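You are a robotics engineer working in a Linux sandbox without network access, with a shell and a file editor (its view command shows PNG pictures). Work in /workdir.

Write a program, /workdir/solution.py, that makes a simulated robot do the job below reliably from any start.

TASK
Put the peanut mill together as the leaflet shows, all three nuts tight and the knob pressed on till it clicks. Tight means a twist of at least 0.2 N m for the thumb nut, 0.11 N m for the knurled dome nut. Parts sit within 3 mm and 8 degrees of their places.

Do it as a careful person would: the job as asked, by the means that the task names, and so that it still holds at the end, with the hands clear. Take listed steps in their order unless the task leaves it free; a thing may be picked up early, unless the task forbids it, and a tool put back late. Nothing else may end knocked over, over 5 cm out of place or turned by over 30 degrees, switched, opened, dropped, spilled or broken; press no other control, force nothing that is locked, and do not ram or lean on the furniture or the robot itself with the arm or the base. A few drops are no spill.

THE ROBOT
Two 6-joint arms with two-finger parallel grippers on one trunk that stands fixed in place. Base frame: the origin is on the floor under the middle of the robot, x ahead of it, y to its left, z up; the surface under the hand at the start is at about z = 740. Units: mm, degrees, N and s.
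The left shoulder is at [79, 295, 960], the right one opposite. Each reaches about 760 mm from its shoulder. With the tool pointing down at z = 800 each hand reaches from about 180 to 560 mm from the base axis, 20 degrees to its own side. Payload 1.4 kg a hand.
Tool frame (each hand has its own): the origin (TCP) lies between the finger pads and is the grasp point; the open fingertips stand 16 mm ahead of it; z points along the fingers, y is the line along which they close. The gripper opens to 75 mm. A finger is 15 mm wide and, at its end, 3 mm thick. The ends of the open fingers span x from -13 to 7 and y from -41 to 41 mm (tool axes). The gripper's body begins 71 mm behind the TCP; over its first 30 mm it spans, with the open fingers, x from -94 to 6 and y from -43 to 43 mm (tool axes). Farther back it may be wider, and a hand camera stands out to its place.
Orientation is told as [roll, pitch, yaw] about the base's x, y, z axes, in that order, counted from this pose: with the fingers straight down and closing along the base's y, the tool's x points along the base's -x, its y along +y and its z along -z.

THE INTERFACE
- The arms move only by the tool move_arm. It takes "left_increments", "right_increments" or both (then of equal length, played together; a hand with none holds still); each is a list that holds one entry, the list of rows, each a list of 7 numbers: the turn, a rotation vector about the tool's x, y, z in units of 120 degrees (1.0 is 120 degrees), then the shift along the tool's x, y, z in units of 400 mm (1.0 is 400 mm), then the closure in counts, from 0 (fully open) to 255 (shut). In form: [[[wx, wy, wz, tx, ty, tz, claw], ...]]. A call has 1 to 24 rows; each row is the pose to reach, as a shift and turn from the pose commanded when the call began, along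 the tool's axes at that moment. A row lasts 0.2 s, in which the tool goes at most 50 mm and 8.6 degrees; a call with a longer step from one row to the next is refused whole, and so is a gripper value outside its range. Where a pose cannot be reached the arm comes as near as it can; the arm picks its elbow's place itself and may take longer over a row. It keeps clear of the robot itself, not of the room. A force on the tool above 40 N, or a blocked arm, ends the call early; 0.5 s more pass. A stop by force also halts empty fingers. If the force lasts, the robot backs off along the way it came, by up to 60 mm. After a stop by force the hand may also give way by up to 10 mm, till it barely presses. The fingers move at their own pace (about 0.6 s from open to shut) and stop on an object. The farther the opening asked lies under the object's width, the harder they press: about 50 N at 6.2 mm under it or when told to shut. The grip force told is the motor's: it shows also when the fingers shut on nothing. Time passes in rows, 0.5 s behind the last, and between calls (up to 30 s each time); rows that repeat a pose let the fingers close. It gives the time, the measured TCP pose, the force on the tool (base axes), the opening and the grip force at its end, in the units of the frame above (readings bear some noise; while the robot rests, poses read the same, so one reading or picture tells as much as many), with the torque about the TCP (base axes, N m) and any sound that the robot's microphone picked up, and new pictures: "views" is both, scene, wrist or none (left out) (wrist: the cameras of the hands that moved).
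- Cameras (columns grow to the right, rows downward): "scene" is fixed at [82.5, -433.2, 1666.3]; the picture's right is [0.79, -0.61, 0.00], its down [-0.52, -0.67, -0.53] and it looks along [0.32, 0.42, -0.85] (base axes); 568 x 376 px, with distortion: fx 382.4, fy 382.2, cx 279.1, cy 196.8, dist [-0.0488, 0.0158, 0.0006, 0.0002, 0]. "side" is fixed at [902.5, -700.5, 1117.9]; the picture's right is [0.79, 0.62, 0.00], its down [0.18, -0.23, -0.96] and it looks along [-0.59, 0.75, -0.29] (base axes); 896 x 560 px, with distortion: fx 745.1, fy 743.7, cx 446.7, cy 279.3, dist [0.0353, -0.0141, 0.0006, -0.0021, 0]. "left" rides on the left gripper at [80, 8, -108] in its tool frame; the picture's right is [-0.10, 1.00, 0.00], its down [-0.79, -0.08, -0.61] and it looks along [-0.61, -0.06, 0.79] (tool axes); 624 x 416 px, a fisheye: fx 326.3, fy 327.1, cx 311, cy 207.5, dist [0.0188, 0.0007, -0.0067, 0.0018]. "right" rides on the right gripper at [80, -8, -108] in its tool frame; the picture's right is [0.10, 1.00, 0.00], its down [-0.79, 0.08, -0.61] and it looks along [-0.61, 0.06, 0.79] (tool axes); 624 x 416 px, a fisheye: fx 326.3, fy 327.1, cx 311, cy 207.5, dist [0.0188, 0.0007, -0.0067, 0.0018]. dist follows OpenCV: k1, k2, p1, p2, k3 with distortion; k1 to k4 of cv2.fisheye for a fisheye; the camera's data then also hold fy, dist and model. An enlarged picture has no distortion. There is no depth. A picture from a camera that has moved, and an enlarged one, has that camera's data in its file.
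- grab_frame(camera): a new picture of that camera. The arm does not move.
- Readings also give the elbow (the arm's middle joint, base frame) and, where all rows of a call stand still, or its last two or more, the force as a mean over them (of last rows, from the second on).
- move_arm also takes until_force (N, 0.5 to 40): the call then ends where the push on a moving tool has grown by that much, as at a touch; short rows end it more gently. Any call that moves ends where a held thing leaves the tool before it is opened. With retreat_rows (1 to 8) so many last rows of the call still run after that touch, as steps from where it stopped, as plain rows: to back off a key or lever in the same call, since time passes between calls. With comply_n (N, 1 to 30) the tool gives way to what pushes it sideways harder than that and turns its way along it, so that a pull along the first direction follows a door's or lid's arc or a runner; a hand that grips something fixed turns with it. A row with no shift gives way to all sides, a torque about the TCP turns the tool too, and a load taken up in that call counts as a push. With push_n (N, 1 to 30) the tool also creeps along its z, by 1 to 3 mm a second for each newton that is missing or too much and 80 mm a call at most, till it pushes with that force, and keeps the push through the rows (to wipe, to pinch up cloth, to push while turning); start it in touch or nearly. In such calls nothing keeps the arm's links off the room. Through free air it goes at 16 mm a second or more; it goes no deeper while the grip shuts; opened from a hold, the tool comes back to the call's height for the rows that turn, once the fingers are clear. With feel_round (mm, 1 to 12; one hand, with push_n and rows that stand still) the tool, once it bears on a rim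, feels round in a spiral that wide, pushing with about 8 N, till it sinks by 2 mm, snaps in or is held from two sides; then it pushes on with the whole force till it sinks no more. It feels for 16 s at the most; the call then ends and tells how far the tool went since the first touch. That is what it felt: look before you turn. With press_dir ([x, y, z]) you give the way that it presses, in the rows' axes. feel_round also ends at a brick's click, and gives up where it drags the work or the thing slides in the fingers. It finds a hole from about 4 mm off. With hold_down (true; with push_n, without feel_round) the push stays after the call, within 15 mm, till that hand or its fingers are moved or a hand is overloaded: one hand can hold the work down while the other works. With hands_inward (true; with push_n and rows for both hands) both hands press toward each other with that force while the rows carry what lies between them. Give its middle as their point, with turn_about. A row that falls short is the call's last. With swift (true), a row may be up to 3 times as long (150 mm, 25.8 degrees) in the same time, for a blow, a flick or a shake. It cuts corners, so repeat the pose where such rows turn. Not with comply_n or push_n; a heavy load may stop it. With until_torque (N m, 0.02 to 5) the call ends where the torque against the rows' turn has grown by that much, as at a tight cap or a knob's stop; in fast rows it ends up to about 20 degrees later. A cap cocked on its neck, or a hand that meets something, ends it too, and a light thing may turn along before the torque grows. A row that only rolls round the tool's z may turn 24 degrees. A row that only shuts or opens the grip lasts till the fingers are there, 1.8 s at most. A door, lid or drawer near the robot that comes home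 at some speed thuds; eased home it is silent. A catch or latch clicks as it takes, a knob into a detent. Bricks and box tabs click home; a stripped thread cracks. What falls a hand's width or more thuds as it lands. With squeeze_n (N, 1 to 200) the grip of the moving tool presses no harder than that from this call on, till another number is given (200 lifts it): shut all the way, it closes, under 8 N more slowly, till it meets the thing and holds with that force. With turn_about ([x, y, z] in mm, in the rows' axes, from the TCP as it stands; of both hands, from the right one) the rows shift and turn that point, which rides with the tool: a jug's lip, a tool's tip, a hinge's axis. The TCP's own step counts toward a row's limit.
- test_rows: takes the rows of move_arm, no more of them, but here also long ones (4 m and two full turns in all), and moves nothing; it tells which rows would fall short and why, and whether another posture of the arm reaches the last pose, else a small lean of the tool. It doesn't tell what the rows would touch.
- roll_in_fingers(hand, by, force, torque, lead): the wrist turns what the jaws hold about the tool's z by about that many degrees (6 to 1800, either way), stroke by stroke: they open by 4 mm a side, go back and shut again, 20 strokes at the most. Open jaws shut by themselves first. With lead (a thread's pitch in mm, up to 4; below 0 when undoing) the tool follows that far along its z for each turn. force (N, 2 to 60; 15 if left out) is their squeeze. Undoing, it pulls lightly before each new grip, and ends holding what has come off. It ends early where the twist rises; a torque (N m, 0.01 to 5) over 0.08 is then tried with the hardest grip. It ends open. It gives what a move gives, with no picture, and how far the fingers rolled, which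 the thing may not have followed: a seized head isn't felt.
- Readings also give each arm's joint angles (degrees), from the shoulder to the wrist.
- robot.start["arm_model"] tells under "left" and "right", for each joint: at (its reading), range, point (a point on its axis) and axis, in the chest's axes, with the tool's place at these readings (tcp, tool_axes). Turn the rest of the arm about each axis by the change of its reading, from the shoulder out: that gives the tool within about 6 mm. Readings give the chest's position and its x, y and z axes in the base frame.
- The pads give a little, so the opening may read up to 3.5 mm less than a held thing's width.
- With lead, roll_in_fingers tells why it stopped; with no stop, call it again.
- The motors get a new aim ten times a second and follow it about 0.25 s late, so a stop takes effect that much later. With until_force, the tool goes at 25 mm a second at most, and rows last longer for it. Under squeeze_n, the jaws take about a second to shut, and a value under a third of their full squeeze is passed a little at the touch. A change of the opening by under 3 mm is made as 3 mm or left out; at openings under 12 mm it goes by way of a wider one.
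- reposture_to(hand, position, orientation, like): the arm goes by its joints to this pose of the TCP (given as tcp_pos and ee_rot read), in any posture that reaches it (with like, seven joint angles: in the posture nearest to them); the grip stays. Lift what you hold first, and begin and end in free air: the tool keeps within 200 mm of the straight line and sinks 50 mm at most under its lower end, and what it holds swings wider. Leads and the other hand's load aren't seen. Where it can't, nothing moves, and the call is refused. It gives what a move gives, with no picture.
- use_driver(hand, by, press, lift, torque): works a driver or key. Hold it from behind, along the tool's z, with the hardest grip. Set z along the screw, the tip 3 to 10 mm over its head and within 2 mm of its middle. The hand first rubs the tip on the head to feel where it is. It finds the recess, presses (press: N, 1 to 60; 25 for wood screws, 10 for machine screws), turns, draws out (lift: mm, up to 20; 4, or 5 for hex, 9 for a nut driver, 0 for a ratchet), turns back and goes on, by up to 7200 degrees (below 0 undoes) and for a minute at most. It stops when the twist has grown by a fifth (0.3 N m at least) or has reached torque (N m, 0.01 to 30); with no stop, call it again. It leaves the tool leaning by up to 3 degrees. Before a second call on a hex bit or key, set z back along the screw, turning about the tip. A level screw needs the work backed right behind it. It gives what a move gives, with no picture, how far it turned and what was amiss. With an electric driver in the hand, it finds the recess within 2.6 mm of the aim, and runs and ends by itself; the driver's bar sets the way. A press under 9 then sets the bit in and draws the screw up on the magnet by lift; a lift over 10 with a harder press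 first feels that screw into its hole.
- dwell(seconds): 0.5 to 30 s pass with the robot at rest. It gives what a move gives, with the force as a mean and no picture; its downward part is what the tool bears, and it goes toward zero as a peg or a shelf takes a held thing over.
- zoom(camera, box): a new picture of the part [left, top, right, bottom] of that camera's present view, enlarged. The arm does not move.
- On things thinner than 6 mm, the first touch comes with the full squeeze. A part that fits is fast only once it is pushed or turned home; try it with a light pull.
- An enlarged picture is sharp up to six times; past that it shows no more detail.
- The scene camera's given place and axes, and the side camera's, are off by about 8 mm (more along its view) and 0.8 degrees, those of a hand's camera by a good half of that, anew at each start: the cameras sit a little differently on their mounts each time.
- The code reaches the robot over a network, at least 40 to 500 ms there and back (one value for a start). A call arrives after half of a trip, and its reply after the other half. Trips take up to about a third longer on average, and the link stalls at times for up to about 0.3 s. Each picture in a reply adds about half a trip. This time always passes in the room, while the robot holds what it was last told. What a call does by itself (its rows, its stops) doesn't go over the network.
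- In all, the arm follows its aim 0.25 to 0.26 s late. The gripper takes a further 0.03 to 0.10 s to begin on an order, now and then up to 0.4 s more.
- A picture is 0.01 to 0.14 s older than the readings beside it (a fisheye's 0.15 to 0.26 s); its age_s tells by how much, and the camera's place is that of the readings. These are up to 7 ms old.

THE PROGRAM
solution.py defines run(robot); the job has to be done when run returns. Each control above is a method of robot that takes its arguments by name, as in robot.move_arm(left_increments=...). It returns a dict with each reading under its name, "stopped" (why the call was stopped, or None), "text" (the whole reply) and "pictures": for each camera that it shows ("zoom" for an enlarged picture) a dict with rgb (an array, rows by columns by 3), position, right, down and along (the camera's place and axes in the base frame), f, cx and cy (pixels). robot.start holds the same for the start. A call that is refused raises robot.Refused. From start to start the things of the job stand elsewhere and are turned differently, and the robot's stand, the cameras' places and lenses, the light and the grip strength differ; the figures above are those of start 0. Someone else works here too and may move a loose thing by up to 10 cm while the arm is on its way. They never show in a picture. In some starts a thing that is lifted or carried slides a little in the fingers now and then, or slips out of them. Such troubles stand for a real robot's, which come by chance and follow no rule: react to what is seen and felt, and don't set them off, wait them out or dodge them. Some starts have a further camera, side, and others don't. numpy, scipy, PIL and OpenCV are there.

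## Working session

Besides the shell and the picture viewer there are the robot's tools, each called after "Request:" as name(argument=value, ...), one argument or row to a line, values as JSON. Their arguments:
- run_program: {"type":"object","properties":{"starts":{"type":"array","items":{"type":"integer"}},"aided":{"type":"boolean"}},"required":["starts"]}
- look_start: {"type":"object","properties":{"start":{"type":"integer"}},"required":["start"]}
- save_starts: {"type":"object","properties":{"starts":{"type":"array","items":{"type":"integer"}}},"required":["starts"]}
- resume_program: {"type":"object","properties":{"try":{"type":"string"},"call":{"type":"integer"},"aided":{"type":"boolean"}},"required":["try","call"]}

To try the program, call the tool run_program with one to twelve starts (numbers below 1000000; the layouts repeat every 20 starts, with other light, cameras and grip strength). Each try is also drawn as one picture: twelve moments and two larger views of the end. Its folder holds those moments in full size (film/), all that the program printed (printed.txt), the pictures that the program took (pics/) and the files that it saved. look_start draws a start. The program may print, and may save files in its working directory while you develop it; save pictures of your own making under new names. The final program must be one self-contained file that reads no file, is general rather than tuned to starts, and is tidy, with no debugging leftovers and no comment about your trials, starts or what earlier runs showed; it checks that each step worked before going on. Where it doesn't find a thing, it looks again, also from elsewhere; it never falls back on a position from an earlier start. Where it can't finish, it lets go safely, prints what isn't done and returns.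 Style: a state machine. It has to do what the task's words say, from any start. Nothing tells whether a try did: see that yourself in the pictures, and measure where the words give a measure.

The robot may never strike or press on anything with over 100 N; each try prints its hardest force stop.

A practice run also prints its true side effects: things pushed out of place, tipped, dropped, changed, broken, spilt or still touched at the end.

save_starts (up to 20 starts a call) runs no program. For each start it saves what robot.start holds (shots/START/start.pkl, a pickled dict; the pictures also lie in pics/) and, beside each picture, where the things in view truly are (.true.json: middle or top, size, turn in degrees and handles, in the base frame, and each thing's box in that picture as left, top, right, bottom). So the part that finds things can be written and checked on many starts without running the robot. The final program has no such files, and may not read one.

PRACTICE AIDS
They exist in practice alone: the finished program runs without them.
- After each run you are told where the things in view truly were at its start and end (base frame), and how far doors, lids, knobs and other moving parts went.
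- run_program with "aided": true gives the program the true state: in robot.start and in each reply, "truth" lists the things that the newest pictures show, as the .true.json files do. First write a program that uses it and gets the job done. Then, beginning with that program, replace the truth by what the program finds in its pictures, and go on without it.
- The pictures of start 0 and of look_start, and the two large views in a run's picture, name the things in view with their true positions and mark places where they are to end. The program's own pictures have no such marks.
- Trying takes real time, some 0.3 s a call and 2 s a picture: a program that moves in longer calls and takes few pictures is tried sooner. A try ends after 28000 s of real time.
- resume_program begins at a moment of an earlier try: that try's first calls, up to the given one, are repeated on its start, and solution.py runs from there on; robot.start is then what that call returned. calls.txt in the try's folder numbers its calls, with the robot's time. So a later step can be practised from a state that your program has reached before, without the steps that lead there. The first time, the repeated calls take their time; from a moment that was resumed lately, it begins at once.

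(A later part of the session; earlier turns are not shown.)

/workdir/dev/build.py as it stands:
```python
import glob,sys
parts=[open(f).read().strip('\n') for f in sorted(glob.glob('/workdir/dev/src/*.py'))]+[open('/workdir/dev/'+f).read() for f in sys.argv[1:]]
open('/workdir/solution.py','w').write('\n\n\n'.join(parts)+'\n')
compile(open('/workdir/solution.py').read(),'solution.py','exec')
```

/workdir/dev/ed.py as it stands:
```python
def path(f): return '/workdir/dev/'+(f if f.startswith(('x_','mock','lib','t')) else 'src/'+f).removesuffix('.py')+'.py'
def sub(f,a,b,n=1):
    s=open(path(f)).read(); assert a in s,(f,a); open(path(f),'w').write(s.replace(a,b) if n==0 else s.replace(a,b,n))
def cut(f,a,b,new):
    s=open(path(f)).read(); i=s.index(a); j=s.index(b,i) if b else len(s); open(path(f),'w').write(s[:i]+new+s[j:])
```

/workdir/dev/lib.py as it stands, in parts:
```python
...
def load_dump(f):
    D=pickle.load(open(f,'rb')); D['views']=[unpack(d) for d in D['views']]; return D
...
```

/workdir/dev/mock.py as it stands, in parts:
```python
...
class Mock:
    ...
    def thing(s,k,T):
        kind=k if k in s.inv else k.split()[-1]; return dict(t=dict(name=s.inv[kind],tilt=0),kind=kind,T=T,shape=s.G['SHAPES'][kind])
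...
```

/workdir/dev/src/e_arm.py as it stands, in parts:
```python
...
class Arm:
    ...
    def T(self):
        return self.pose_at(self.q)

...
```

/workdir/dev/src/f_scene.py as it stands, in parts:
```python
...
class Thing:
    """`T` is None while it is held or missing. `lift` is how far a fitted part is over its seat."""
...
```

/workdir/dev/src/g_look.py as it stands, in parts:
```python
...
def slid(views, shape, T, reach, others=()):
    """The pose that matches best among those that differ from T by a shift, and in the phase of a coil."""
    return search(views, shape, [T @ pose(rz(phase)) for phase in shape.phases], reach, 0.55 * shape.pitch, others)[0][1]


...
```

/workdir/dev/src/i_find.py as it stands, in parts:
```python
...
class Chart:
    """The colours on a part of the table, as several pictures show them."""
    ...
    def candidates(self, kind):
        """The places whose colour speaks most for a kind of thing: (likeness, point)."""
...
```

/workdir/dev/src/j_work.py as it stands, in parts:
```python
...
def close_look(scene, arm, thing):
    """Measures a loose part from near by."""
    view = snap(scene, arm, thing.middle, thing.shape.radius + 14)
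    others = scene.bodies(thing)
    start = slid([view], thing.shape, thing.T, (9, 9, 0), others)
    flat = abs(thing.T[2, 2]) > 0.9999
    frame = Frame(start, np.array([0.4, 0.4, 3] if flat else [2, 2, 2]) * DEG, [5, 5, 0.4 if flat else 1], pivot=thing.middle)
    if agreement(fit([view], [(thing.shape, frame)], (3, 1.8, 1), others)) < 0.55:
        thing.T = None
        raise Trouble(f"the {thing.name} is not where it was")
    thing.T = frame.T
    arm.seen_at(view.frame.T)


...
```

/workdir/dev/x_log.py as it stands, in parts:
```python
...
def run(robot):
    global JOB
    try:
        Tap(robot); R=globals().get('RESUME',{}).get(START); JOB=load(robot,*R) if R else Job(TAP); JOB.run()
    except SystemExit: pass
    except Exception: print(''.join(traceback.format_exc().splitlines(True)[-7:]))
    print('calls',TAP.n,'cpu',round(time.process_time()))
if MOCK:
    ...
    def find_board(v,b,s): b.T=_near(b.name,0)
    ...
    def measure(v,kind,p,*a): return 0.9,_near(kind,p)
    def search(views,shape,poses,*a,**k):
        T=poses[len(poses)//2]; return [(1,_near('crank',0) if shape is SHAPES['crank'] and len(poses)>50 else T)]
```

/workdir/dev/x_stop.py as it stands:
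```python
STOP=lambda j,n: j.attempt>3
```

```bash
cd /workdir/dev; grep -A4 "plan auger" /tmp/mock/start22/notes.log | cut -c1-170 | head -14; grep "plan" /tmp/mock/start20/notes.log | cut -c1-130; grep -n "Q_LO\|Q_HI" kin.py | head -3
```

```text
# 341 plan auger left score 2.4 open 26 tilt 70 q [  -8.   56.   81.   30.   19. -110.] rest 0.0 
# 346 close auger 0.9 [557.65 131.58 750.07] [557.7, 131.6, 751.2] yaw -155.7 tilt 0 z [750.6, 0]
# 356 TROUBLE the fingers did not close on the auger
# 356 == RECOVER auger t 535 cpu 27
# 364 stand 0.9 [479.59 -19.73] lean 0 yaw 90 | [479.6, -19.7, 798.5] yaw -89.7 tilt 0 z [740, 0]
--
# 393 plan auger left score -1.5 open 26 tilt 90 q [-23.  74.  37.  63.  -1.  56.] rest 16.0 
# 396 close auger 0.9 [557.65 131.58 750.07] [557.7, 131.6, 751.2] yaw -155.7 tilt 0 z [750.6, 0]
# 406 TROUBLE the fingers did not close on the auger
# 406 == RECOVER auger t 614 cpu 29
# 415 stand 0.9 [479.59 -19.73] lean 0 yaw 90 | [479.6, -19.7, 798.5] yaw -89.7 tilt 0 z [740, 0]
--
# 443 plan auger left score -6.3 open 26 tilt 45 q [-8. 53. 86. 16. 42. 63.] rest 16.0 
# 446 close auger 0.9 [557.65 131.58 750.07] [557.7, 131.6, 751.2] yaw -155.7 tilt 0 z [750.6, 0]
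# 204 plan cup left score 10.5 open 68 tilt 25 q [ 29.  27. 123.   6.  -2.  -4.] rest 0.0 
# 235 plan deck left score 10.3 open 18 tilt 35 q [  6.  41. 103.   4.  12.  17.] rest 0.0 
# 274 plan ring left score 10.3 open 56 tilt 35 q [-15.  37. 107.  27. -34. -73.] rest 1.5 
# 308 plan shaft left score 10.9 open 24 tilt 35 q [  3.  18. 123.   4.  -1.  -2.] rest 0.0 
# 345 plan auger left score 8.8 open 36 tilt 30 q [ 12.  17. 138.  23.  30.  87.] rest 0.0 
# 391 plan seal left score 8.4 open 70.3 tilt 35 q [ 21.  15. 149. -17.  12.  17.] rest 3 
# 428 plan hopper right score 10.9 open 75.0 tilt 35 q [ -3.  38. 103.   4.  -5.  -7.] rest 0.0 
# 466 plan left nut left score 9.6 open 43 tilt 20 q [  5.  28. 123.  10.   2.   7.] rest 8 
# 593 plan right nut right score 2.7 open 37 tilt 60 q [ 11.  20. 148.  -1. -13. 106.] rest 8 
# 722 plan lid right score 10.5 open 38 tilt 35 q [  4.  28. 123.   9. -29. -53.] rest 0.0 
# 762 plan spacer right score 7.0 open 36 tilt 20 q [  8.  12. 146.   2.  -3.  -7.] rest 3 
# 798 plan crank right score 4.6 open 15 tilt 90 q [-24.  30. 121.  18. -14. -19.] rest 0.0 STOPOVER lean 45 yaw 0
# 820 plan crank right score 6.9 open 27.8 tilt 40 q [ 21.  35. 117.   6.  21. -40.] rest 0.0 
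# 857 plan dome right score 8.2 open 40.4 tilt 30 q [-13.  29. 123.  12. -25. -55.] rest 6.3 
# 1049 plan knob right score 10.1 open 43.3 tilt 35 q [ 12.  24. 127.  16.  33.  68.] rest 4 
7:Q_LO = np.radians([-148, -88, 2, -88, -88, -118]); Q_HI = np.radians([148, 118, 175, 88, 88, 118])
```

```bash
cd /workdir/dev; awk '$1>=343 && $1<=357' /tmp/mock/start22/calls.log | grep -v "^#" | cut -c1-140;  awk '$1>=392 && $1<=400' /tmp/mock/start20/calls.log | grep -v "^#" | cut -c1-140
```

```text
343 507.8 l pick>pick>jaws 2 squeeze_n=200 [456.9, 2.7, 932.22] [0.01, -35.08, -44.67] F [0.0, 0.0, 0.0] M [0, 0, 0] 45.0 0  
344 513.4 l pick>travel>sweep 24 [550.41, 153.02, 950.21] [-6.22, 22.11, 98.76] F [0.0, 0.0, 0.0] M [0, 0, 0] 45.0 0  
345 515.4 l pick>travel>sweep 6 [548.22, 153.25, 800.38] [-6.22, 22.11, 98.76] F [0.0, 0.0, 0.0] M [0, 0, 0] 45.0 0  
347 517.2 l pick>pick>jaws 2 squeeze_n=200 [548.22, 153.25, 800.38] [-6.22, 22.11, 98.76] F [0.0, 0.0, 0.0] M [0, 0, 0] 26.0 0  
348 522.8 l pick>settle>line 24 [477.57, 156.18, 815.81] [-138.94, -13.07, 87.89] F [0.0, 0.0, 0.0] M [0, 0, 0] 26.0 0  
349 525.6 l pick>settle>line 10 [453.61, 157.18, 821.04] [173.95, -17.67, 102.95] F [0.0, 0.0, 0.0] M [0, 0, 0] 26.0 0  
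350 526.8 l pick>settle>line 2 [459.56, 156.43, 813.04] [173.95, -17.67, 102.95] F [0.0, 0.0, 0.0] M [0, 0, 0] 26.0 0  
351 528.0 l pick>settle>line 2 [459.56, 156.43, 813.04] [173.95, -17.67, 102.95] F [0.0, 0.0, 0.0] M [0, 0, 0] 26.0 0  
352 529.8 l pick>settle>line 5 [467.22, 149.67, 821.72] [173.95, -17.67, 102.95] F [0.0, 0.0, 0.0] M [0, 0, 0] 26.0 0  
353 531.0 l pick>settle>line 2 [467.22, 149.67, 821.72] [173.95, -17.67, 102.95] F [0.0, 0.0, 0.0] M [0, 0, 0] 26.0 0  
354 532.2 l pick>settle>line 2 [467.22, 149.67, 821.72] [173.95, -17.67, 102.95] F [0.0, 0.0, 0.0] M [0, 0, 0] 26.0 0  
355 533.4 l pick>settle>line 2 [467.22, 149.67, 821.72] [173.95, -17.67, 102.95] F [0.0, 0.0, 0.0] M [0, 0, 0] 26.0 0  
356 534.6 l pick>grip_on>jaws 2 squeeze_n=200.0 [467.22, 149.67, 821.72] [173.95, -17.67, 102.95] F [0.0, 0.0, 0.0] M [0, 0, 0] 0.0 0  
357 535.8 l recover>release>relax 2 [467.22, 149.67, 821.72] [173.95, -17.67, 102.95] F [0.0, 0.0, 0.0] M [0, 0, 0] 0.0 0  
392 604.4 r pick>travel>sweep 11 [340.0, -370.0, 980.0] [-0.0, -20.0, -0.0] F [0.0, 0.0, 0.0] M [0, 0, 0] 75.0 0  
393 605.6 l pick>pick>jaws 2 squeeze_n=200 [385.03, 5.43, 907.59] [0.0, -30.0, -38.07] F [0.0, 0.0, 0.0] M [0, 0, 0] 70.3 0  
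394 610.8 l pick>travel>sweep 22 [332.47, 390.9, 808.9] [-0.0, -35.0, 0.09] F [0.0, 0.0, 0.0] M [0, 0, 0] 70.3 0  
396 613.2 l pick>settle>line 5 [345.66, 390.93, 790.06] [-0.0, -35.0, 0.09] F [0.0, 0.0, 0.0] M [0, 0, 0] 70.3 0  
397 615.2 l pick>settle>line 6 [358.28, 390.95, 772.03] [-0.0, -35.0, 0.09] F [0.0, 0.0, 0.0] M [0, 0, 0] 70.3 0  
398 616.4 l pick>grip_on>jaws 2 squeeze_n=200.0 [358.28, 390.95, 772.03] [-0.0, -35.0, 0.09] F [0.0, 0.0, 0.0] M [0, 0, 0] 35.0 30  
399 618.8 l pick>pick>line 8 [358.28, 390.95, 804.03] [-0.0, -35.0, 0.09] F [0.0, 0.0, 0.0] M [0, 0, 0] 35.0 30  
400 621.4 r look_from>travel>sweep 9 [276.89, -155.64, 974.07] [-0.0, -33.0, 49.3] F [0.0, 0.0, 0.0] M [0, 0, 0] 75.0 0  
```

```bash
cd /workdir/dev; python3 - <<'E'
from ed import *
sub('j_work','start = slid([view], thing.shape, thing.T, (9, 9, 0), others)','start = search([view], thing.shape, [thing.T], (9, 9, 0), 0.6 * thing.shape.pitch, others)[0][1]')
E
python3 build.py x_common.py x_stop.py x_log.py; (python3 mock.py 22 33 & python3 mock.py 27 38; wait) 2>&1 | tail -20; grep -h "plan \(seal\|auger\)" /tmp/mock/start{22,33,27,38}/notes.log | cut -c1-130
```

```text
The mill is assembled.
calls 1119 cpu 113
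mock 27 sim 1977 pics 242 cpu 115
The mill is assembled.
calls 1128 cpu 220
mock 38 sim 1951 pics 241 cpu 110
The mill is assembled.
calls 1132 cpu 113
mock 22 sim 1965 pics 241 cpu 117
The mill is assembled.
calls 1146 cpu 222
mock 33 sim 2012 pics 245 cpu 113
# 341 plan auger left score 2.4 open 26 tilt 70 q [  -8.   56.   81.   30.   19. -110.] rest 0.0 
# 387 plan seal left score 10.7 open 70.3 tilt 35 q [  5.  36. 114.  -4.   3.   4.] rest 3 
# 345 plan auger left score 4.3 open 30 tilt 70 q [ -1.  31. 130.  20.  21. -90.] rest 0.0 
# 390 plan seal left score 8.3 open 70.3 tilt 35 q [ 21.  15. 150. -18.  12.  18.] rest 3 
# 345 plan auger left score 3.1 open 36 tilt 30 q [-10.  58.  75.  12.  -5.  -9.] rest 0.0 
# 390 plan seal left score 8.6 open 70.3 tilt 35 q [ -2.  16. 148. -19.  -1.  -2.] rest 3 
# 339 plan auger left score 5.0 open 30 tilt 80 q [-13.  49.  89.  50.  -2. -18.] rest 0.0 
# 384 plan seal left score 10.0 open 70.3 tilt 35 q [  5.  31. 123.  -8.  -1.  -2.] rest 3 
```

```bash
cd /workdir/dev; python3 - <<'E'
from ed import *
sub('x_log',"print('calls',TAP.n,'cpu',round(time.process_time()))","import resource; print('calls',TAP.n,'cpu',round(time.process_time()),'MB',resource.getrusage(0).ru_maxrss//1024)")
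E
python3 - <<'E'
from lib import *
import resource
r=lambda:resource.getrusage(0).ru_maxrss//1024
print(r()); D=load_dump('/workdir/runs/023_start62/0078_survey_left.pkl'); t=Thing('left board'); find_board(D['views'][:3],t,1); c=Chart(D['views'],[t],t.T[:3,3],(195,230)); c.candidates('cup'); print(r())
D2=load_dump('/workdir/runs/023_start62/0096_measure_deck.pkl'); measure(D2['views'],'deck',D2['point'],[]); print(r())
E
free -m | head -2; cat /sys/fs/cgroup/memory.max; python3 build.py x_common.py x_stop.py x_log.py; df -h /workdir | tail -1
```

```text
108
160
204
               total        used        free      shared  buff/cache   available
Mem:            3984         342        3251          13         641        3642
/dev/vda        252G  6.4G   75G   8% /cat: /sys/fs/cgroup/memory.max: No such file or directory
```

Request:
run_program(
  starts=[80,81,82,83,84,85,87,90,92,93,95,98],
  aided=true,
)

```text
start 80: the program ran to its end; ended at 3084 s after 1638 calls; force stops 0; side effects: none; picture: runs/024_start80/film.png
truly, at the start (base frame, mm): mill stand middle [440.0, -6.0, 798.0], turned 48.0 degrees; catch cup middle [404.0, 483.0, 767.0], turned -3.0 degrees; mill deck middle [560.0, 325.0, 761.0], turned -90.0 degrees; burr ring middle [475.0, 253.0, 759.0], turned -90.0 degrees; burr shaft middle [480.0, 320.0, 809.0], turned -90.0 degrees; feed auger middle [338.0, 299.0, 764.0], turned -79.0 degrees; seal ring middle [375.0, 387.0, 760.0], turned -90.0 degrees; mill hopper middle [557.0, -314.0, 774.0], turned 66.0 degrees; hopper lid middle [439.0, -218.0, 761.0], turned -88.0 degrees; crank spacer middle [331.0, -261.0, 760.0], turned -88.0 degrees; mill crank middle [384.0, -399.0, 752.0], turned -2.0 degrees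; thumb nut middle [431.0, 325.0, 756.0], turned -33.0 degrees; thumb nut middle [334.0, -163.0, 752.0], turned 99.0 degrees; knurled dome nut middle [432.0, -338.0, 758.0], turned 89.0 degrees; crank knob middle [408.0, -290.0, 768.0], turned -97.0 degrees; burr board middle [460.0, 325.0, 749.0], turned -90.0 degrees
truly, at the end (base frame, mm): mill stand middle [424.0, -10.0, 798.0], turned 84.0 degrees; catch cup middle [424.0, -10.0, 778.0], turned -83.0 degrees; mill deck middle [425.0, -11.0, 822.0], turned -96.0 degrees; burr ring middle [425.0, -10.0, 830.0], turned 167.0 degrees; burr shaft middle [425.0, -10.0, 871.0], turned 70.0 degrees; feed auger middle [425.0, -11.0, 853.0], turned 5.0 degrees; seal ring middle [426.0, -11.0, 832.0], turned -125.0 degrees; mill hopper middle [425.0, -10.0, 860.0], turned 84.0 degrees; hopper lid middle [425.0, -10.0, 891.0], turned -110.0 degrees; crank spacer middle [425.0, -11.0, 906.0], turned -64.0 degrees; mill crank middle [437.0, 22.0, 918.0], turned 69.0 degrees; thumb nut middle [432.0, 65.0, 848.0], turned -91.0 degrees; thumb nut middle [417.0, -85.0, 848.0], turned -6.0 degrees; knurled dome nut middle [425.0, -10.0, 930.0], turned -103.0 degrees; crank knob middle [450.0, 54.0, 928.0], turned -5.0 degrees; crank board middle [436.0, -278.0, 749.0], turned -88.0 degrees
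572 INSERT: the seal does not go onto its seat
662 INSERT: the seal does not go onto its seat
1545 FASTEN: the knob has not gone all the way down
1562 PICK: the fingers did not close on the knob
1620 FASTEN: the fingers did not close on the crank's handle
1638 FASTEN: the fingers did not close on the crank's handle
calls 1638 cpu 270 MB 263

start 81: the program ran to its end; ended at 1696 s after 749 calls; force stops 0; side effects: pm seal is still touched; picture: runs/024_start81/film.png
truly, at the start (base frame, mm): mill stand middle [482.0, 93.0, 798.0], turned -134.0 degrees; catch cup middle [508.0, 520.0, 767.0], turned -15.0 degrees; mill deck middle [610.0, 375.0, 761.0], turned -90.0 degrees; burr ring middle [478.0, 342.0, 759.0], turned -108.0 degrees; burr shaft middle [530.0, 370.0, 809.0], turned -90.0 degrees; feed auger middle [405.0, 315.0, 764.0], turned 28.0 degrees; seal ring middle [425.0, 437.0, 760.0], turned -90.0 degrees; mill hopper middle [607.0, -225.0, 774.0], turned -90.0 degrees; hopper lid middle [488.0, -186.0, 761.0], turned -132.0 degrees; crank spacer middle [405.0, -205.0, 760.0], turned -90.0 degrees; mill crank middle [418.0, -283.0, 760.0], turned 41.0 degrees; thumb nut middle [487.0, 276.0, 756.0], turned 169.0 degrees; thumb nut middle [376.0, -136.0, 756.0], turned 78.0 degrees; knurled dome nut middle [607.0, -409.0, 749.0], turned 89.0 degrees; crank knob middle [558.0, -368.0, 759.0], turned -44.0 degrees; burr board middle [510.0, 375.0, 749.0], turned -90.0 degrees
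truly, at the end (base frame, mm): mill stand middle [410.0, 47.0, 798.0], turned -96.0 degrees; catch cup middle [410.0, 47.0, 778.0], turned -58.0 degrees; mill deck middle [411.0, 47.0, 822.0], turned -96.0 degrees; burr ring middle [410.0, 47.0, 830.0], turned 169.0 degrees; burr shaft middle [411.0, 46.0, 870.0], turned -135.0 degrees; feed auger middle [411.0, 46.0, 853.0], turned 46.0 degrees; seal ring middle [406.0, 50.0, 937.0], turned -123.0 degrees; mill hopper middle [607.0, -225.0, 774.0], turned -90.0 degrees; hopper lid middle [488.0, -186.0, 761.0], turned -132.0 degrees; crank spacer middle [405.0, -205.0, 760.0], turned -90.0 degrees; mill crank middle [418.0, -283.0, 760.0], turned 41.0 degrees; thumb nut middle [487.0, 276.0, 756.0], turned 169.0 degrees; thumb nut middle [376.0, -136.0, 756.0], turned 78.0 degrees; knurled dome nut middle [607.0, -409.0, 749.0], turned 89.0 degrees; crank knob middle [558.0, -368.0, 759.0], turned -44.0 degrees; crank board middle [510.0, -225.0, 749.0], turned -90.0 degrees
570 INSERT: the seal does not go onto its seat
649 INSERT: the seal does not go onto its seat
746 INSERT: the seal does not go onto its seat
749 SET_DOWN: the left arm stopped: stopped in row 5 (left hand): the held thing left the tool; the commanded pose is now the measured one
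calls 749 cpu 152 MB 259

start 82: the program ran to its end; ended at 3699 s after 1783 calls; force stops 0; side effects: none; picture: runs/024_start82/film.png
truly, at the start (base frame, mm): mill stand middle [587.0, -16.0, 798.0], turned -97.0 degrees; catch cup middle [526.0, 450.0, 767.0], turned 56.0 degrees; mill deck middle [726.0, 266.0, 761.0], turned 108.0 degrees; burr ring middle [459.0, 268.0, 756.0], turned 149.0 degrees; burr shaft middle [630.0, 270.0, 809.0], turned -90.0 degrees; feed auger middle [568.0, 133.0, 750.0], turned 5.0 degrees; seal ring middle [525.0, 337.0, 760.0], turned -90.0 degrees; mill hopper middle [749.0, -388.0, 774.0], turned -55.0 degrees; hopper lid middle [601.0, -238.0, 761.0], turned -26.0 degrees; crank spacer middle [505.0, -305.0, 760.0], turned -90.0 degrees; mill crank middle [508.0, -453.0, 758.0], turned -125.0 degrees; thumb nut middle [575.0, 257.0, 756.0], turned -176.0 degrees; thumb nut middle [494.0, -241.0, 756.0], turned -45.0 degrees; knurled dome nut middle [619.0, -448.0, 753.0], turned 10.0 degrees; crank knob middle [555.0, -379.0, 768.0], turned 77.0 degrees; crank board middle [610.0, -325.0, 749.0], turned -90.0 degrees
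truly, at the end (base frame, mm): mill stand middle [509.0, -6.0, 798.0], turned -91.0 degrees; catch cup middle [510.0, -7.0, 778.0], turned 25.0 degrees; mill deck middle [509.0, -7.0, 822.0], turned 89.0 degrees; burr ring middle [509.0, -7.0, 830.0], turned -171.0 degrees; burr shaft middle [508.0, -7.0, 871.0], turned -91.0 degrees; feed auger middle [508.0, -7.0, 853.0], turned -152.0 degrees; seal ring middle [510.0, -7.0, 832.0], turned -126.0 degrees; mill hopper middle [508.0, -6.0, 860.0], turned -91.0 degrees; hopper lid middle [507.0, -6.0, 891.0], turned -8.0 degrees; crank spacer middle [507.0, -7.0, 906.0], turned -125.0 degrees; mill crank middle [510.0, 28.0, 918.0], turned 86.0 degrees; thumb nut middle [510.0, 69.0, 848.0], turned 138.0 degrees; thumb nut middle [507.0, -81.0, 848.0], turned 25.0 degrees; knurled dome nut middle [507.0, -6.0, 930.0], turned 55.0 degrees; crank knob middle [556.0, -379.0, 768.0], turned 77.0 degrees; crank board middle [610.0, -325.0, 749.0], turned -90.0 degrees
208 FIND: not found: hopper
616 INSERT: the seal does not go onto its seat
708 INSERT: the seal does not go onto its seat
1006 PICK: the fingers did not close on the right nut
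1354 PICK: the fingers did not close on the dome
1477 PICK: the dome is not where it was
1514 PICK: the dome is not where it was
1783 FASTEN: the dome has not gone all the way down
calls 1783 cpu 326 MB 266

start 83: the program ran to its end; ended at 2666 s after 1398 calls; force stops 0; side effects: none; picture: runs/024_start83/film.png
truly, at the start (base frame, mm): mill stand middle [430.0, -149.0, 798.0], turned 85.0 degrees; catch cup middle [451.0, 257.0, 776.0], turned -90.0 degrees; mill deck middle [560.0, 175.0, 761.0], turned -90.0 degrees; burr ring middle [489.0, 80.0, 759.0], turned 5.0 degrees; burr shaft middle [480.0, 170.0, 809.0], turned -90.0 degrees; feed auger middle [289.0, 257.0, 750.0], turned 94.0 degrees; seal ring middle [375.0, 237.0, 760.0], turned -90.0 degrees; mill hopper middle [557.0, -425.0, 774.0], turned -90.0 degrees; hopper lid middle [465.0, -365.0, 761.0], turned -90.0 degrees; crank spacer middle [355.0, -405.0, 760.0], turned -90.0 degrees; mill crank middle [382.0, -475.0, 766.0], turned -23.0 degrees; thumb nut middle [417.0, 92.0, 756.0], turned 138.0 degrees; thumb nut middle [338.0, -317.0, 756.0], turned -62.0 degrees; knurled dome nut middle [408.0, -619.0, 749.0], turned -114.0 degrees; crank knob middle [570.0, -609.0, 759.0], turned -138.0 degrees; crank board middle [460.0, -425.0, 749.0], turned -90.0 degrees
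truly, at the end (base frame, mm): mill stand middle [413.0, -92.0, 798.0], turned 86.0 degrees; catch cup middle [413.0, -92.0, 778.0], turned -152.0 degrees; mill deck middle [413.0, -92.0, 822.0], turned -94.0 degrees; burr ring middle [413.0, -92.0, 830.0], turned -18.0 degrees; burr shaft middle [412.0, -92.0, 871.0], turned -94.0 degrees; feed auger middle [413.0, -92.0, 853.0], turned 132.0 degrees; seal ring middle [412.0, -92.0, 832.0], turned -137.0 degrees; mill hopper middle [413.0, -92.0, 860.0], turned -94.0 degrees; hopper lid middle [412.0, -92.0, 891.0], turned -48.0 degrees; crank spacer middle [412.0, -92.0, 906.0], turned -41.0 degrees; mill crank middle [414.0, -57.0, 918.0], turned 86.0 degrees; thumb nut middle [419.0, -17.0, 848.0], turned 108.0 degrees; thumb nut middle [408.0, -166.0, 848.0], turned 16.0 degrees; knurled dome nut middle [411.0, -91.0, 930.0], turned -50.0 degrees; crank knob middle [417.0, -22.0, 927.0], turned -78.0 degrees; crank board middle [460.0, -425.0, 749.0], turned -90.0 degrees
566 INSERT: the seal does not go onto its seat
The mill is assembled.
calls 1398 cpu 281 MB 266

start 84: the program ran to its end; ended at 1537 s after 750 calls; force stops 0; side effects: pm seal is still touched; picture: runs/024_start84/film.png
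truly, at the start (base frame, mm): mill stand middle [523.0, -158.0, 798.0], turned -15.0 degrees; catch cup middle [400.0, 347.0, 767.0], turned -33.0 degrees; mill deck middle [610.0, 175.0, 761.0], turned -90.0 degrees; burr ring middle [486.0, 84.0, 759.0], turned 119.0 degrees; burr shaft middle [530.0, 170.0, 809.0], turned -90.0 degrees; feed auger middle [380.0, 172.0, 764.0], turned 127.0 degrees; seal ring middle [425.0, 237.0, 760.0], turned -90.0 degrees; mill hopper middle [637.0, -461.0, 774.0], turned -109.0 degrees; hopper lid middle [414.0, -336.0, 761.0], turned 7.0 degrees; crank spacer middle [405.0, -405.0, 760.0], turned -90.0 degrees; mill crank middle [501.0, -564.0, 751.0], turned -172.0 degrees; thumb nut middle [361.0, 70.0, 750.0], turned 122.0 degrees; thumb nut middle [450.0, -396.0, 756.0], turned 90.0 degrees; knurled dome nut middle [520.0, -428.0, 758.0], turned 47.0 degrees; crank knob middle [544.0, -619.0, 759.0], turned 36.0 degrees; burr board middle [510.0, 175.0, 749.0], turned -90.0 degrees
truly, at the end (base frame, mm): mill stand middle [416.0, -102.0, 798.0], turned -84.0 degrees; catch cup middle [417.0, -102.0, 778.0], turned -33.0 degrees; mill deck middle [416.0, -102.0, 822.0], turned -84.0 degrees; burr ring middle [415.0, -102.0, 830.0], turned 95.0 degrees; burr shaft middle [416.0, -102.0, 870.0], turned -134.0 degrees; feed auger middle [417.0, -103.0, 853.0], turned 62.0 degrees; seal ring middle [411.0, -97.0, 939.0], turned -142.0 degrees; mill hopper middle [637.0, -461.0, 774.0], turned -109.0 degrees; hopper lid middle [414.0, -336.0, 761.0], turned 7.0 degrees; crank spacer middle [405.0, -405.0, 760.0], turned -90.0 degrees; mill crank middle [501.0, -564.0, 751.0], turned -172.0 degrees; thumb nut middle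 [361.0, 70.0, 750.0], turned 122.0 degrees; thumb nut middle [450.0, -396.0, 756.0], turned 90.0 degrees; knurled dome nut middle [520.0, -428.0, 758.0], turned 47.0 degrees; crank knob middle [544.0, -619.0, 759.0], turned 36.0 degrees; crank board middle [510.0, -425.0, 749.0], turned -90.0 degrees
407 PICK: the auger is not where it was
591 INSERT: the seal does not go onto its seat
667 INSERT: the seal does not go onto its seat
747 INSERT: the seal does not go onto its seat
750 SET_DOWN: the left arm stopped: stopped in row 3 (left hand): the held thing left the tool; the commanded pose is now the measured one
calls 750 cpu 193 MB 269

start 85: the program ran to its end; ended at 2923 s after 1522 calls; force stops 0; side effects: none; picture: runs/024_start85/film.png
truly, at the start (base frame, mm): mill stand middle [578.0, -9.0, 798.0], turned -4.0 degrees; catch cup middle [551.0, 422.0, 767.0], turned -158.0 degrees; mill deck middle [681.0, 219.0, 761.0], turned -67.0 degrees; burr ring middle [567.0, 159.0, 757.0], turned -111.0 degrees; burr shaft middle [580.0, 270.0, 809.0], turned -90.0 degrees; feed auger middle [529.0, 254.0, 764.0], turned 106.0 degrees; seal ring middle [475.0, 337.0, 760.0], turned -90.0 degrees; mill hopper middle [657.0, -325.0, 774.0], turned -90.0 degrees; hopper lid middle [565.0, -265.0, 761.0], turned -90.0 degrees; crank spacer middle [455.0, -305.0, 760.0], turned -90.0 degrees; mill crank middle [563.0, -487.0, 751.0], turned -58.0 degrees; thumb nut middle [454.0, 224.0, 756.0], turned 58.0 degrees; thumb nut middle [440.0, -207.0, 751.0], turned 13.0 degrees; knurled dome nut middle [573.0, -361.0, 758.0], turned -180.0 degrees; crank knob middle [493.0, -513.0, 759.0], turned 8.0 degrees; burr board middle [560.0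, 275.0, 749.0], turned -90.0 degrees
truly, at the end (base frame, mm): mill stand middle [450.0, -27.0, 798.0], turned -81.0 degrees; catch cup middle [450.0, -28.0, 778.0], turned 141.0 degrees; mill deck middle [449.0, -28.0, 822.0], turned -81.0 degrees; burr ring middle [449.0, -27.0, 830.0], turned -125.0 degrees; burr shaft middle [449.0, -28.0, 871.0], turned 167.0 degrees; feed auger middle [450.0, -28.0, 853.0], turned 2.0 degrees; seal ring middle [450.0, -27.0, 832.0], turned -125.0 degrees; mill hopper middle [450.0, -27.0, 860.0], turned -81.0 degrees; hopper lid middle [449.0, -27.0, 891.0], turned -58.0 degrees; crank spacer middle [449.0, -28.0, 906.0], turned -37.0 degrees; mill crank middle [439.0, 6.0, 918.0], turned 107.0 degrees; thumb nut middle [438.0, 47.0, 848.0], turned 15.0 degrees; thumb nut middle [462.0, -101.0, 848.0], turned -29.0 degrees; knurled dome nut middle [449.0, -27.0, 930.0], turned 116.0 degrees; crank knob middle [429.0, 39.0, 928.0], turned 78.0 degrees; crank board middle [560.0, -325.0, 749.0], turned -90.0 degrees
15 CALIBRATE: what looked like the stand is not it
587 INSERT: the seal does not go onto its seat
1448 ALIGN: the left arm stopped: out of reach
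1475 ALIGN: the left arm stopped: out of reach
1505 ALIGN: the left arm stopped: out of reach
The mill is assembled.
calls 1522 cpu 237 MB 258

start 87: the program ran to its end; ended at 2875 s after 1439 calls; force stops 0; side effects: none; picture: runs/024_start87/film.png
truly, at the start (base frame, mm): mill stand middle [530.0, -101.0, 798.0], turned 34.0 degrees; catch cup middle [419.0, 393.0, 767.0], turned 162.0 degrees; mill deck middle [602.0, 284.0, 761.0], turned 161.0 degrees; burr ring middle [312.0, 165.0, 757.0], turned -126.0 degrees; burr shaft middle [480.0, 220.0, 809.0], turned -90.0 degrees; feed auger middle [619.0, 200.0, 750.0], turned 92.0 degrees; seal ring middle [375.0, 287.0, 760.0], turned -90.0 degrees; mill hopper middle [578.0, -403.0, 774.0], turned -96.0 degrees; hopper lid middle [487.0, -340.0, 761.0], turned -81.0 degrees; crank spacer middle [355.0, -355.0, 760.0], turned -90.0 degrees; mill crank middle [400.0, -421.0, 769.0], turned -90.0 degrees; thumb nut middle [453.0, 161.0, 756.0], turned -133.0 degrees; thumb nut middle [310.0, -429.0, 750.0], turned 69.0 degrees; knurled dome nut middle [458.0, -494.0, 753.0], turned 31.0 degrees; crank knob middle [426.0, -552.0, 759.0], turned -121.0 degrees; burr board middle [460.0, 225.0, 749.0], turned -90.0 degrees
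truly, at the end (base frame, mm): mill stand middle [409.0, -17.0, 798.0], turned 85.0 degrees; catch cup middle [408.0, -17.0, 778.0], turned 97.0 degrees; mill deck middle [409.0, -16.0, 822.0], turned 85.0 degrees; burr ring middle [409.0, -16.0, 830.0], turned -60.0 degrees; burr shaft middle [409.0, -17.0, 871.0], turned 87.0 degrees; feed auger middle [409.0, -16.0, 853.0], turned 13.0 degrees; seal ring middle [409.0, -16.0, 832.0], turned -139.0 degrees; mill hopper middle [409.0, -16.0, 860.0], turned -95.0 degrees; hopper lid middle [409.0, -17.0, 891.0], turned -29.0 degrees; crank spacer middle [409.0, -18.0, 906.0], turned -135.0 degrees; mill crank middle [411.0, 17.0, 918.0], turned 86.0 degrees; thumb nut middle [416.0, 58.0, 848.0], turned 169.0 degrees; thumb nut middle [402.0, -91.0, 848.0], turned -43.0 degrees; knurled dome nut middle [409.0, -18.0, 930.0], turned 1.0 degrees; crank knob middle [414.0, 51.0, 929.0], turned -67.0 degrees; burr board middle [460.0, 225.0, 749.0], turned -90.0 degrees
206 FIND: not found: crank
450 INSERT: the left arm stopped: out of reach
1379 FASTEN: the knob has not gone all the way down
1396 PICK: the fingers did not close on the knob
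1421 FASTEN: the fingers did not close on the crank's handle
1439 FASTEN: the fingers did not close on the crank's handle
calls 1439 cpu 260 MB 268

start 90: the program ran to its end; ended at 3074 s after 1508 calls; force stops 0; side effects: pm lid is still touched; picture: runs/024_start90/film.png
truly, at the start (base frame, mm): mill stand middle [530.0, 18.0, 798.0], turned -59.0 degrees; catch cup middle [585.0, 411.0, 771.0], turned -85.0 degrees; mill deck middle [660.0, 275.0, 761.0], turned -90.0 degrees; burr ring middle [575.0, 203.0, 759.0], turned -90.0 degrees; burr shaft middle [580.0, 270.0, 809.0], turned -90.0 degrees; feed auger middle [392.0, 249.0, 750.0], turned 96.0 degrees; seal ring middle [475.0, 337.0, 760.0], turned -90.0 degrees; mill hopper middle [659.0, -425.0, 774.0], turned -109.0 degrees; hopper lid middle [542.0, -290.0, 761.0], turned -11.0 degrees; crank spacer middle [455.0, -290.0, 760.0], turned -105.0 degrees; mill crank middle [496.0, -443.0, 753.0], turned 162.0 degrees; thumb nut middle [513.0, 234.0, 756.0], turned 89.0 degrees; thumb nut middle [429.0, -355.0, 756.0], turned -44.0 degrees; knurled dome nut middle [545.0, -414.0, 758.0], turned -105.0 degrees; crank knob middle [533.0, -359.0, 768.0], turned 33.0 degrees; crank board middle [551.0, -338.0, 749.0], turned -105.0 degrees
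truly, at the end (base frame, mm): mill stand middle [456.0, -23.0, 799.0], turned -84.0 degrees; catch cup middle [455.0, -22.0, 779.0], turned -140.0 degrees; mill deck middle [457.0, -23.0, 823.0], turned -84.0 degrees; burr ring middle [456.0, -23.0, 831.0], turned -159.0 degrees; burr shaft middle [473.0, -8.0, 882.0], turned -63.0 degrees; feed auger middle [466.0, -15.0, 867.0], turned 129.0 degrees; seal ring middle [456.0, -23.0, 833.0], turned -138.0 degrees; mill hopper middle [457.0, -22.0, 861.0], turned -84.0 degrees; hopper lid middle [454.0, -26.0, 899.0], turned 0.0 degrees; crank spacer middle [455.0, -290.0, 760.0], turned -105.0 degrees; mill crank middle [496.0, -443.0, 753.0], turned 162.0 degrees; thumb nut middle [449.0, 52.0, 849.0], turned 40.0 degrees; thumb nut middle [464.0, -97.0, 849.0], turned -31.0 degrees; knurled dome nut middle [545.0, -414.0, 758.0], turned -105.0 degrees; crank knob middle [533.0, -359.0, 768.0], turned 33.0 degrees; crank board middle [551.0, -338.0, 749.0], turned -105.0 degrees
583 INSERT: the seal does not go onto its seat
1172 INSERT: the lid does not go onto its seat
1249 INSERT: the lid does not go onto its seat
1325 INSERT: the lid does not go onto its seat
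1508 INSERT: the lid does not go onto its seat
calls 1508 cpu 224 MB 266

start 92: the program ran to its end; ended at 489 s after 282 calls; force stops 0; side effects: none; picture: runs/024_start92/film.png
truly, at the start (base frame, mm): mill stand middle [618.0, 27.0, 798.0], turned 84.0 degrees; catch cup middle [520.0, 431.0, 767.0], turned 120.0 degrees; mill deck middle [705.0, 300.0, 760.0], turned 73.0 degrees; burr ring middle [503.0, 203.0, 759.0], turned 19.0 degrees; burr shaft middle [580.0, 270.0, 809.0], turned -90.0 degrees; feed auger middle [572.0, 225.0, 764.0], turned 142.0 degrees; seal ring middle [475.0, 337.0, 760.0], turned -90.0 degrees; mill hopper middle [681.0, -360.0, 774.0], turned -151.0 degrees; hopper lid middle [550.0, -234.0, 761.0], turned -99.0 degrees; crank spacer middle [431.0, -305.0, 760.0], turned -90.0 degrees; mill crank middle [453.0, -417.0, 765.0], turned 27.0 degrees; thumb nut middle [433.0, 206.0, 756.0], turned -178.0 degrees; thumb nut middle [413.0, -207.0, 752.0], turned -179.0 degrees; knurled dome nut middle [649.0, -491.0, 749.0], turned 81.0 degrees; crank knob middle [487.0, -357.0, 768.0], turned 87.0 degrees; crank board middle [536.0, -325.0, 749.0], turned -90.0 degrees
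truly, at the end (base frame, mm): mill stand middle [446.0, -7.0, 798.0], turned 88.0 degrees; catch cup middle [447.0, -6.0, 778.0], turned 78.0 degrees; mill deck middle [705.0, 300.0, 760.0], turned 73.0 degrees; burr ring middle [503.0, 203.0, 759.0], turned 19.0 degrees; burr shaft middle [580.0, 270.0, 809.0], turned -90.0 degrees; feed auger middle [572.0, 225.0, 764.0], turned 142.0 degrees; seal ring middle [475.0, 337.0, 760.0], turned -90.0 degrees; mill hopper middle [681.0, -360.0, 774.0], turned -151.0 degrees; hopper lid middle [550.0, -234.0, 761.0], turned -99.0 degrees; crank spacer middle [431.0, -305.0, 760.0], turned -90.0 degrees; mill crank middle [453.0, -417.0, 765.0], turned 27.0 degrees; thumb nut middle [433.0, 206.0, 756.0], turned -178.0 degrees; thumb nut middle [413.0, -207.0, 752.0], turned -179.0 degrees; knurled dome nut middle [649.0, -491.0, 749.0], turned 81.0 degrees; crank knob middle [487.0, -357.0, 768.0], turned 87.0 degrees; burr board middle [560.0, 275.0, 749.0], turned -90.0 degrees
268 PICK: no hand can take the deck
273 PICK: no hand can take the deck
278 PICK: no hand can take the deck
282 PICK: no hand can take the deck
calls 282 cpu 108 MB 263

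start 93: the program ran to its end; ended at 2651 s after 1381 calls; force stops 1, the hardest at 40 N; side effects: none; picture: runs/024_start93/film.png
truly, at the start (base frame, mm): mill stand middle [427.0, -1.0, 798.0], turned -16.0 degrees; catch cup middle [395.0, 497.0, 767.0], turned 24.0 degrees; mill deck middle [564.0, 280.0, 761.0], turned -101.0 degrees; burr ring middle [389.0, 317.0, 759.0], turned -111.0 degrees; burr shaft middle [477.0, 324.0, 809.0], turned -89.0 degrees; feed auger middle [357.0, 189.0, 750.0], turned 1.0 degrees; seal ring middle [371.0, 389.0, 760.0], turned -89.0 degrees; mill hopper middle [557.0, -275.0, 774.0], turned -90.0 degrees; hopper lid middle [451.0, -167.0, 761.0], turned 176.0 degrees; crank spacer middle [355.0, -255.0, 760.0], turned -90.0 degrees; mill crank middle [528.0, -413.0, 751.0], turned 28.0 degrees; thumb nut middle [308.0, 295.0, 751.0], turned 20.0 degrees; thumb nut middle [327.0, -205.0, 756.0], turned 87.0 degrees; knurled dome nut middle [429.0, -424.0, 749.0], turned -77.0 degrees; crank knob middle [447.0, -314.0, 768.0], turned 123.0 degrees; burr board middle [457.0, 329.0, 749.0], turned -89.0 degrees
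truly, at the end (base frame, mm): mill stand middle [425.0, 0.0, 798.0], turned -81.0 degrees; catch cup middle [426.0, 0.0, 778.0], turned -42.0 degrees; mill deck middle [426.0, 0.0, 822.0], turned -82.0 degrees; burr ring middle [426.0, 0.0, 830.0], turned -147.0 degrees; burr shaft middle [425.0, 0.0, 870.0], turned -147.0 degrees; feed auger middle [426.0, 0.0, 853.0], turned -107.0 degrees; seal ring middle [427.0, 0.0, 832.0], turned -125.0 degrees; mill hopper middle [426.0, 0.0, 860.0], turned -82.0 degrees; hopper lid middle [425.0, 0.0, 891.0], turned 142.0 degrees; crank spacer middle [425.0, 0.0, 906.0], turned 175.0 degrees; mill crank middle [423.0, 34.0, 918.0], turned 93.0 degrees; thumb nut middle [414.0, 74.0, 848.0], turned 57.0 degrees; thumb nut middle [436.0, -74.0, 848.0], turned 87.0 degrees; knurled dome nut middle [425.0, 0.0, 930.0], turned 163.0 degrees; crank knob middle [447.0, -314.0, 768.0], turned 123.0 degrees; crank board middle [460.0, -275.0, 749.0], turned -90.0 degrees
15 CALIBRATE: what looked like the stand is not it
458 PICK: the left arm stopped: stopped in row 7 (left hand): the held thing left the tool; the commanded pose is now the measured one
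1211 FASTEN: the left arm stopped: out of reach
1213 RECOVER: the left arm stopped: stopped in row 1 (left hand): the force on the tool passed its limit at 40 N (the readings are from after the stop); the commanded pose is now the measured one
1337 FASTEN: the dome has not gone all the way down
1381 CHECK: the dome does not sit in its place
calls 1381 cpu 230 MB 259

start 95: the program ran to its end; ended at 1540 s after 740 calls; force stops 0; side effects: pm seal is still touched; picture: runs/024_start95/film.png
truly, at the start (base frame, mm): mill stand middle [566.0, 26.0, 798.0], turned 178.0 degrees; catch cup middle [426.0, 479.0, 767.0], turned -117.0 degrees; mill deck middle [660.0, 325.0, 761.0], turned -90.0 degrees; burr ring middle [525.0, 279.0, 759.0], turned 179.0 degrees; burr shaft middle [580.0, 320.0, 809.0], turned -90.0 degrees; feed auger middle [445.0, 297.0, 764.0], turned 8.0 degrees; seal ring middle [475.0, 387.0, 760.0], turned -90.0 degrees; mill hopper middle [675.0, -301.0, 774.0], turned -98.0 degrees; hopper lid middle [465.0, -168.0, 761.0], turned -81.0 degrees; crank spacer middle [455.0, -255.0, 760.0], turned -90.0 degrees; mill crank middle [500.0, -321.0, 769.0], turned -90.0 degrees; thumb nut middle [428.0, 248.0, 756.0], turned -148.0 degrees; thumb nut middle [442.0, -371.0, 756.0], turned 31.0 degrees; knurled dome nut middle [651.0, -467.0, 749.0], turned -159.0 degrees; crank knob middle [595.0, -416.0, 759.0], turned -40.0 degrees; burr board middle [560.0, 325.0, 749.0], turned -90.0 degrees
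truly, at the end (base frame, mm): mill stand middle [445.0, -7.0, 798.0], turned 101.0 degrees; catch cup middle [444.0, -7.0, 778.0], turned -165.0 degrees; mill deck middle [445.0, -7.0, 822.0], turned -79.0 degrees; burr ring middle [445.0, -7.0, 830.0], turned 109.0 degrees; burr shaft middle [446.0, -7.0, 870.0], turned -140.0 degrees; feed auger middle [445.0, -7.0, 853.0], turned 1.0 degrees; seal ring middle [440.0, -4.0, 940.0], turned -138.0 degrees; mill hopper middle [675.0, -301.0, 774.0], turned -98.0 degrees; hopper lid middle [465.0, -168.0, 761.0], turned -81.0 degrees; crank spacer middle [455.0, -255.0, 760.0], turned -90.0 degrees; mill crank middle [500.0, -321.0, 769.0], turned -90.0 degrees; thumb nut middle [428.0, 248.0, 756.0], turned -148.0 degrees; thumb nut middle [442.0, -371.0, 756.0], turned 31.0 degrees; knurled dome nut middle [651.0, -467.0, 749.0], turned -159.0 degrees; crank knob middle [595.0, -416.0, 759.0], turned -40.0 degrees; crank board middle [560.0, -275.0, 749.0], turned -90.0 degrees
567 INSERT: the seal does not go onto its seat
645 INSERT: the seal does not go onto its seat
737 INSERT: the seal does not go onto its seat
740 SET_DOWN: the left arm stopped: stopped in row 5 (left hand): the held thing left the tool; the commanded pose is now the measured one
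calls 740 cpu 150 MB 266

start 98: the program ran to its end; ended at 1370 s after 705 calls; force stops 0; side effects: pm seal is still touched; picture: runs/024_start98/film.png
truly, at the start (base frame, mm): mill stand middle [545.0, -33.0, 798.0], turned 149.0 degrees; catch cup middle [594.0, 450.0, 767.0], turned -52.0 degrees; mill deck middle [660.0, 275.0, 761.0], turned -90.0 degrees; burr ring middle [571.0, 157.0, 757.0], turned -16.0 degrees; burr shaft middle [580.0, 270.0, 809.0], turned -90.0 degrees; feed auger middle [392.0, 211.0, 750.0], turned 96.0 degrees; seal ring middle [475.0, 337.0, 760.0], turned -90.0 degrees; mill hopper middle [682.0, -369.0, 774.0], turned -129.0 degrees; hopper lid middle [548.0, -262.0, 761.0], turned 96.0 degrees; crank spacer middle [440.0, -321.0, 760.0], turned -86.0 degrees; mill crank middle [492.0, -447.0, 760.0], turned -130.0 degrees; thumb nut middle [528.0, 225.0, 756.0], turned 88.0 degrees; thumb nut middle [414.0, -413.0, 756.0], turned -39.0 degrees; knurled dome nut middle [497.0, -366.0, 758.0], turned -9.0 degrees; crank knob middle [562.0, -348.0, 768.0], turned -86.0 degrees; crank board middle [546.0, -334.0, 749.0], turned -86.0 degrees
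truly, at the end (base frame, mm): mill stand middle [444.0, -32.0, 798.0], turned 98.0 degrees; catch cup middle [444.0, -33.0, 778.0], turned -119.0 degrees; mill deck middle [444.0, -32.0, 822.0], turned -82.0 degrees; burr ring middle [444.0, -32.0, 830.0], turned -34.0 degrees; burr shaft middle [444.0, -33.0, 870.0], turned -113.0 degrees; feed auger middle [445.0, -32.0, 853.0], turned 13.0 degrees; seal ring middle [441.0, -29.0, 937.0], turned -114.0 degrees; mill hopper middle [682.0, -369.0, 774.0], turned -129.0 degrees; hopper lid middle [548.0, -262.0, 761.0], turned 96.0 degrees; crank spacer middle [440.0, -321.0, 760.0], turned -86.0 degrees; mill crank middle [492.0, -447.0, 760.0], turned -130.0 degrees; thumb nut middle [528.0, 225.0, 756.0], turned 88.0 degrees; thumb nut middle [414.0, -413.0, 756.0], turned -39.0 degrees; knurled dome nut middle [497.0, -366.0, 758.0], turned -9.0 degrees; crank knob middle [562.0, -348.0, 768.0], turned -86.0 degrees; crank board middle [546.0, -334.0, 749.0], turned -86.0 degrees
530 INSERT: the seal does not go onto its seat
618 INSERT: the seal does not go onto its seat
702 INSERT: the seal does not go onto its seat
705 SET_DOWN: the left arm stopped: stopped in row 3 (left hand): the held thing left the tool; the commanded pose is now the measured one
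calls 705 cpu 150 MB 268
```

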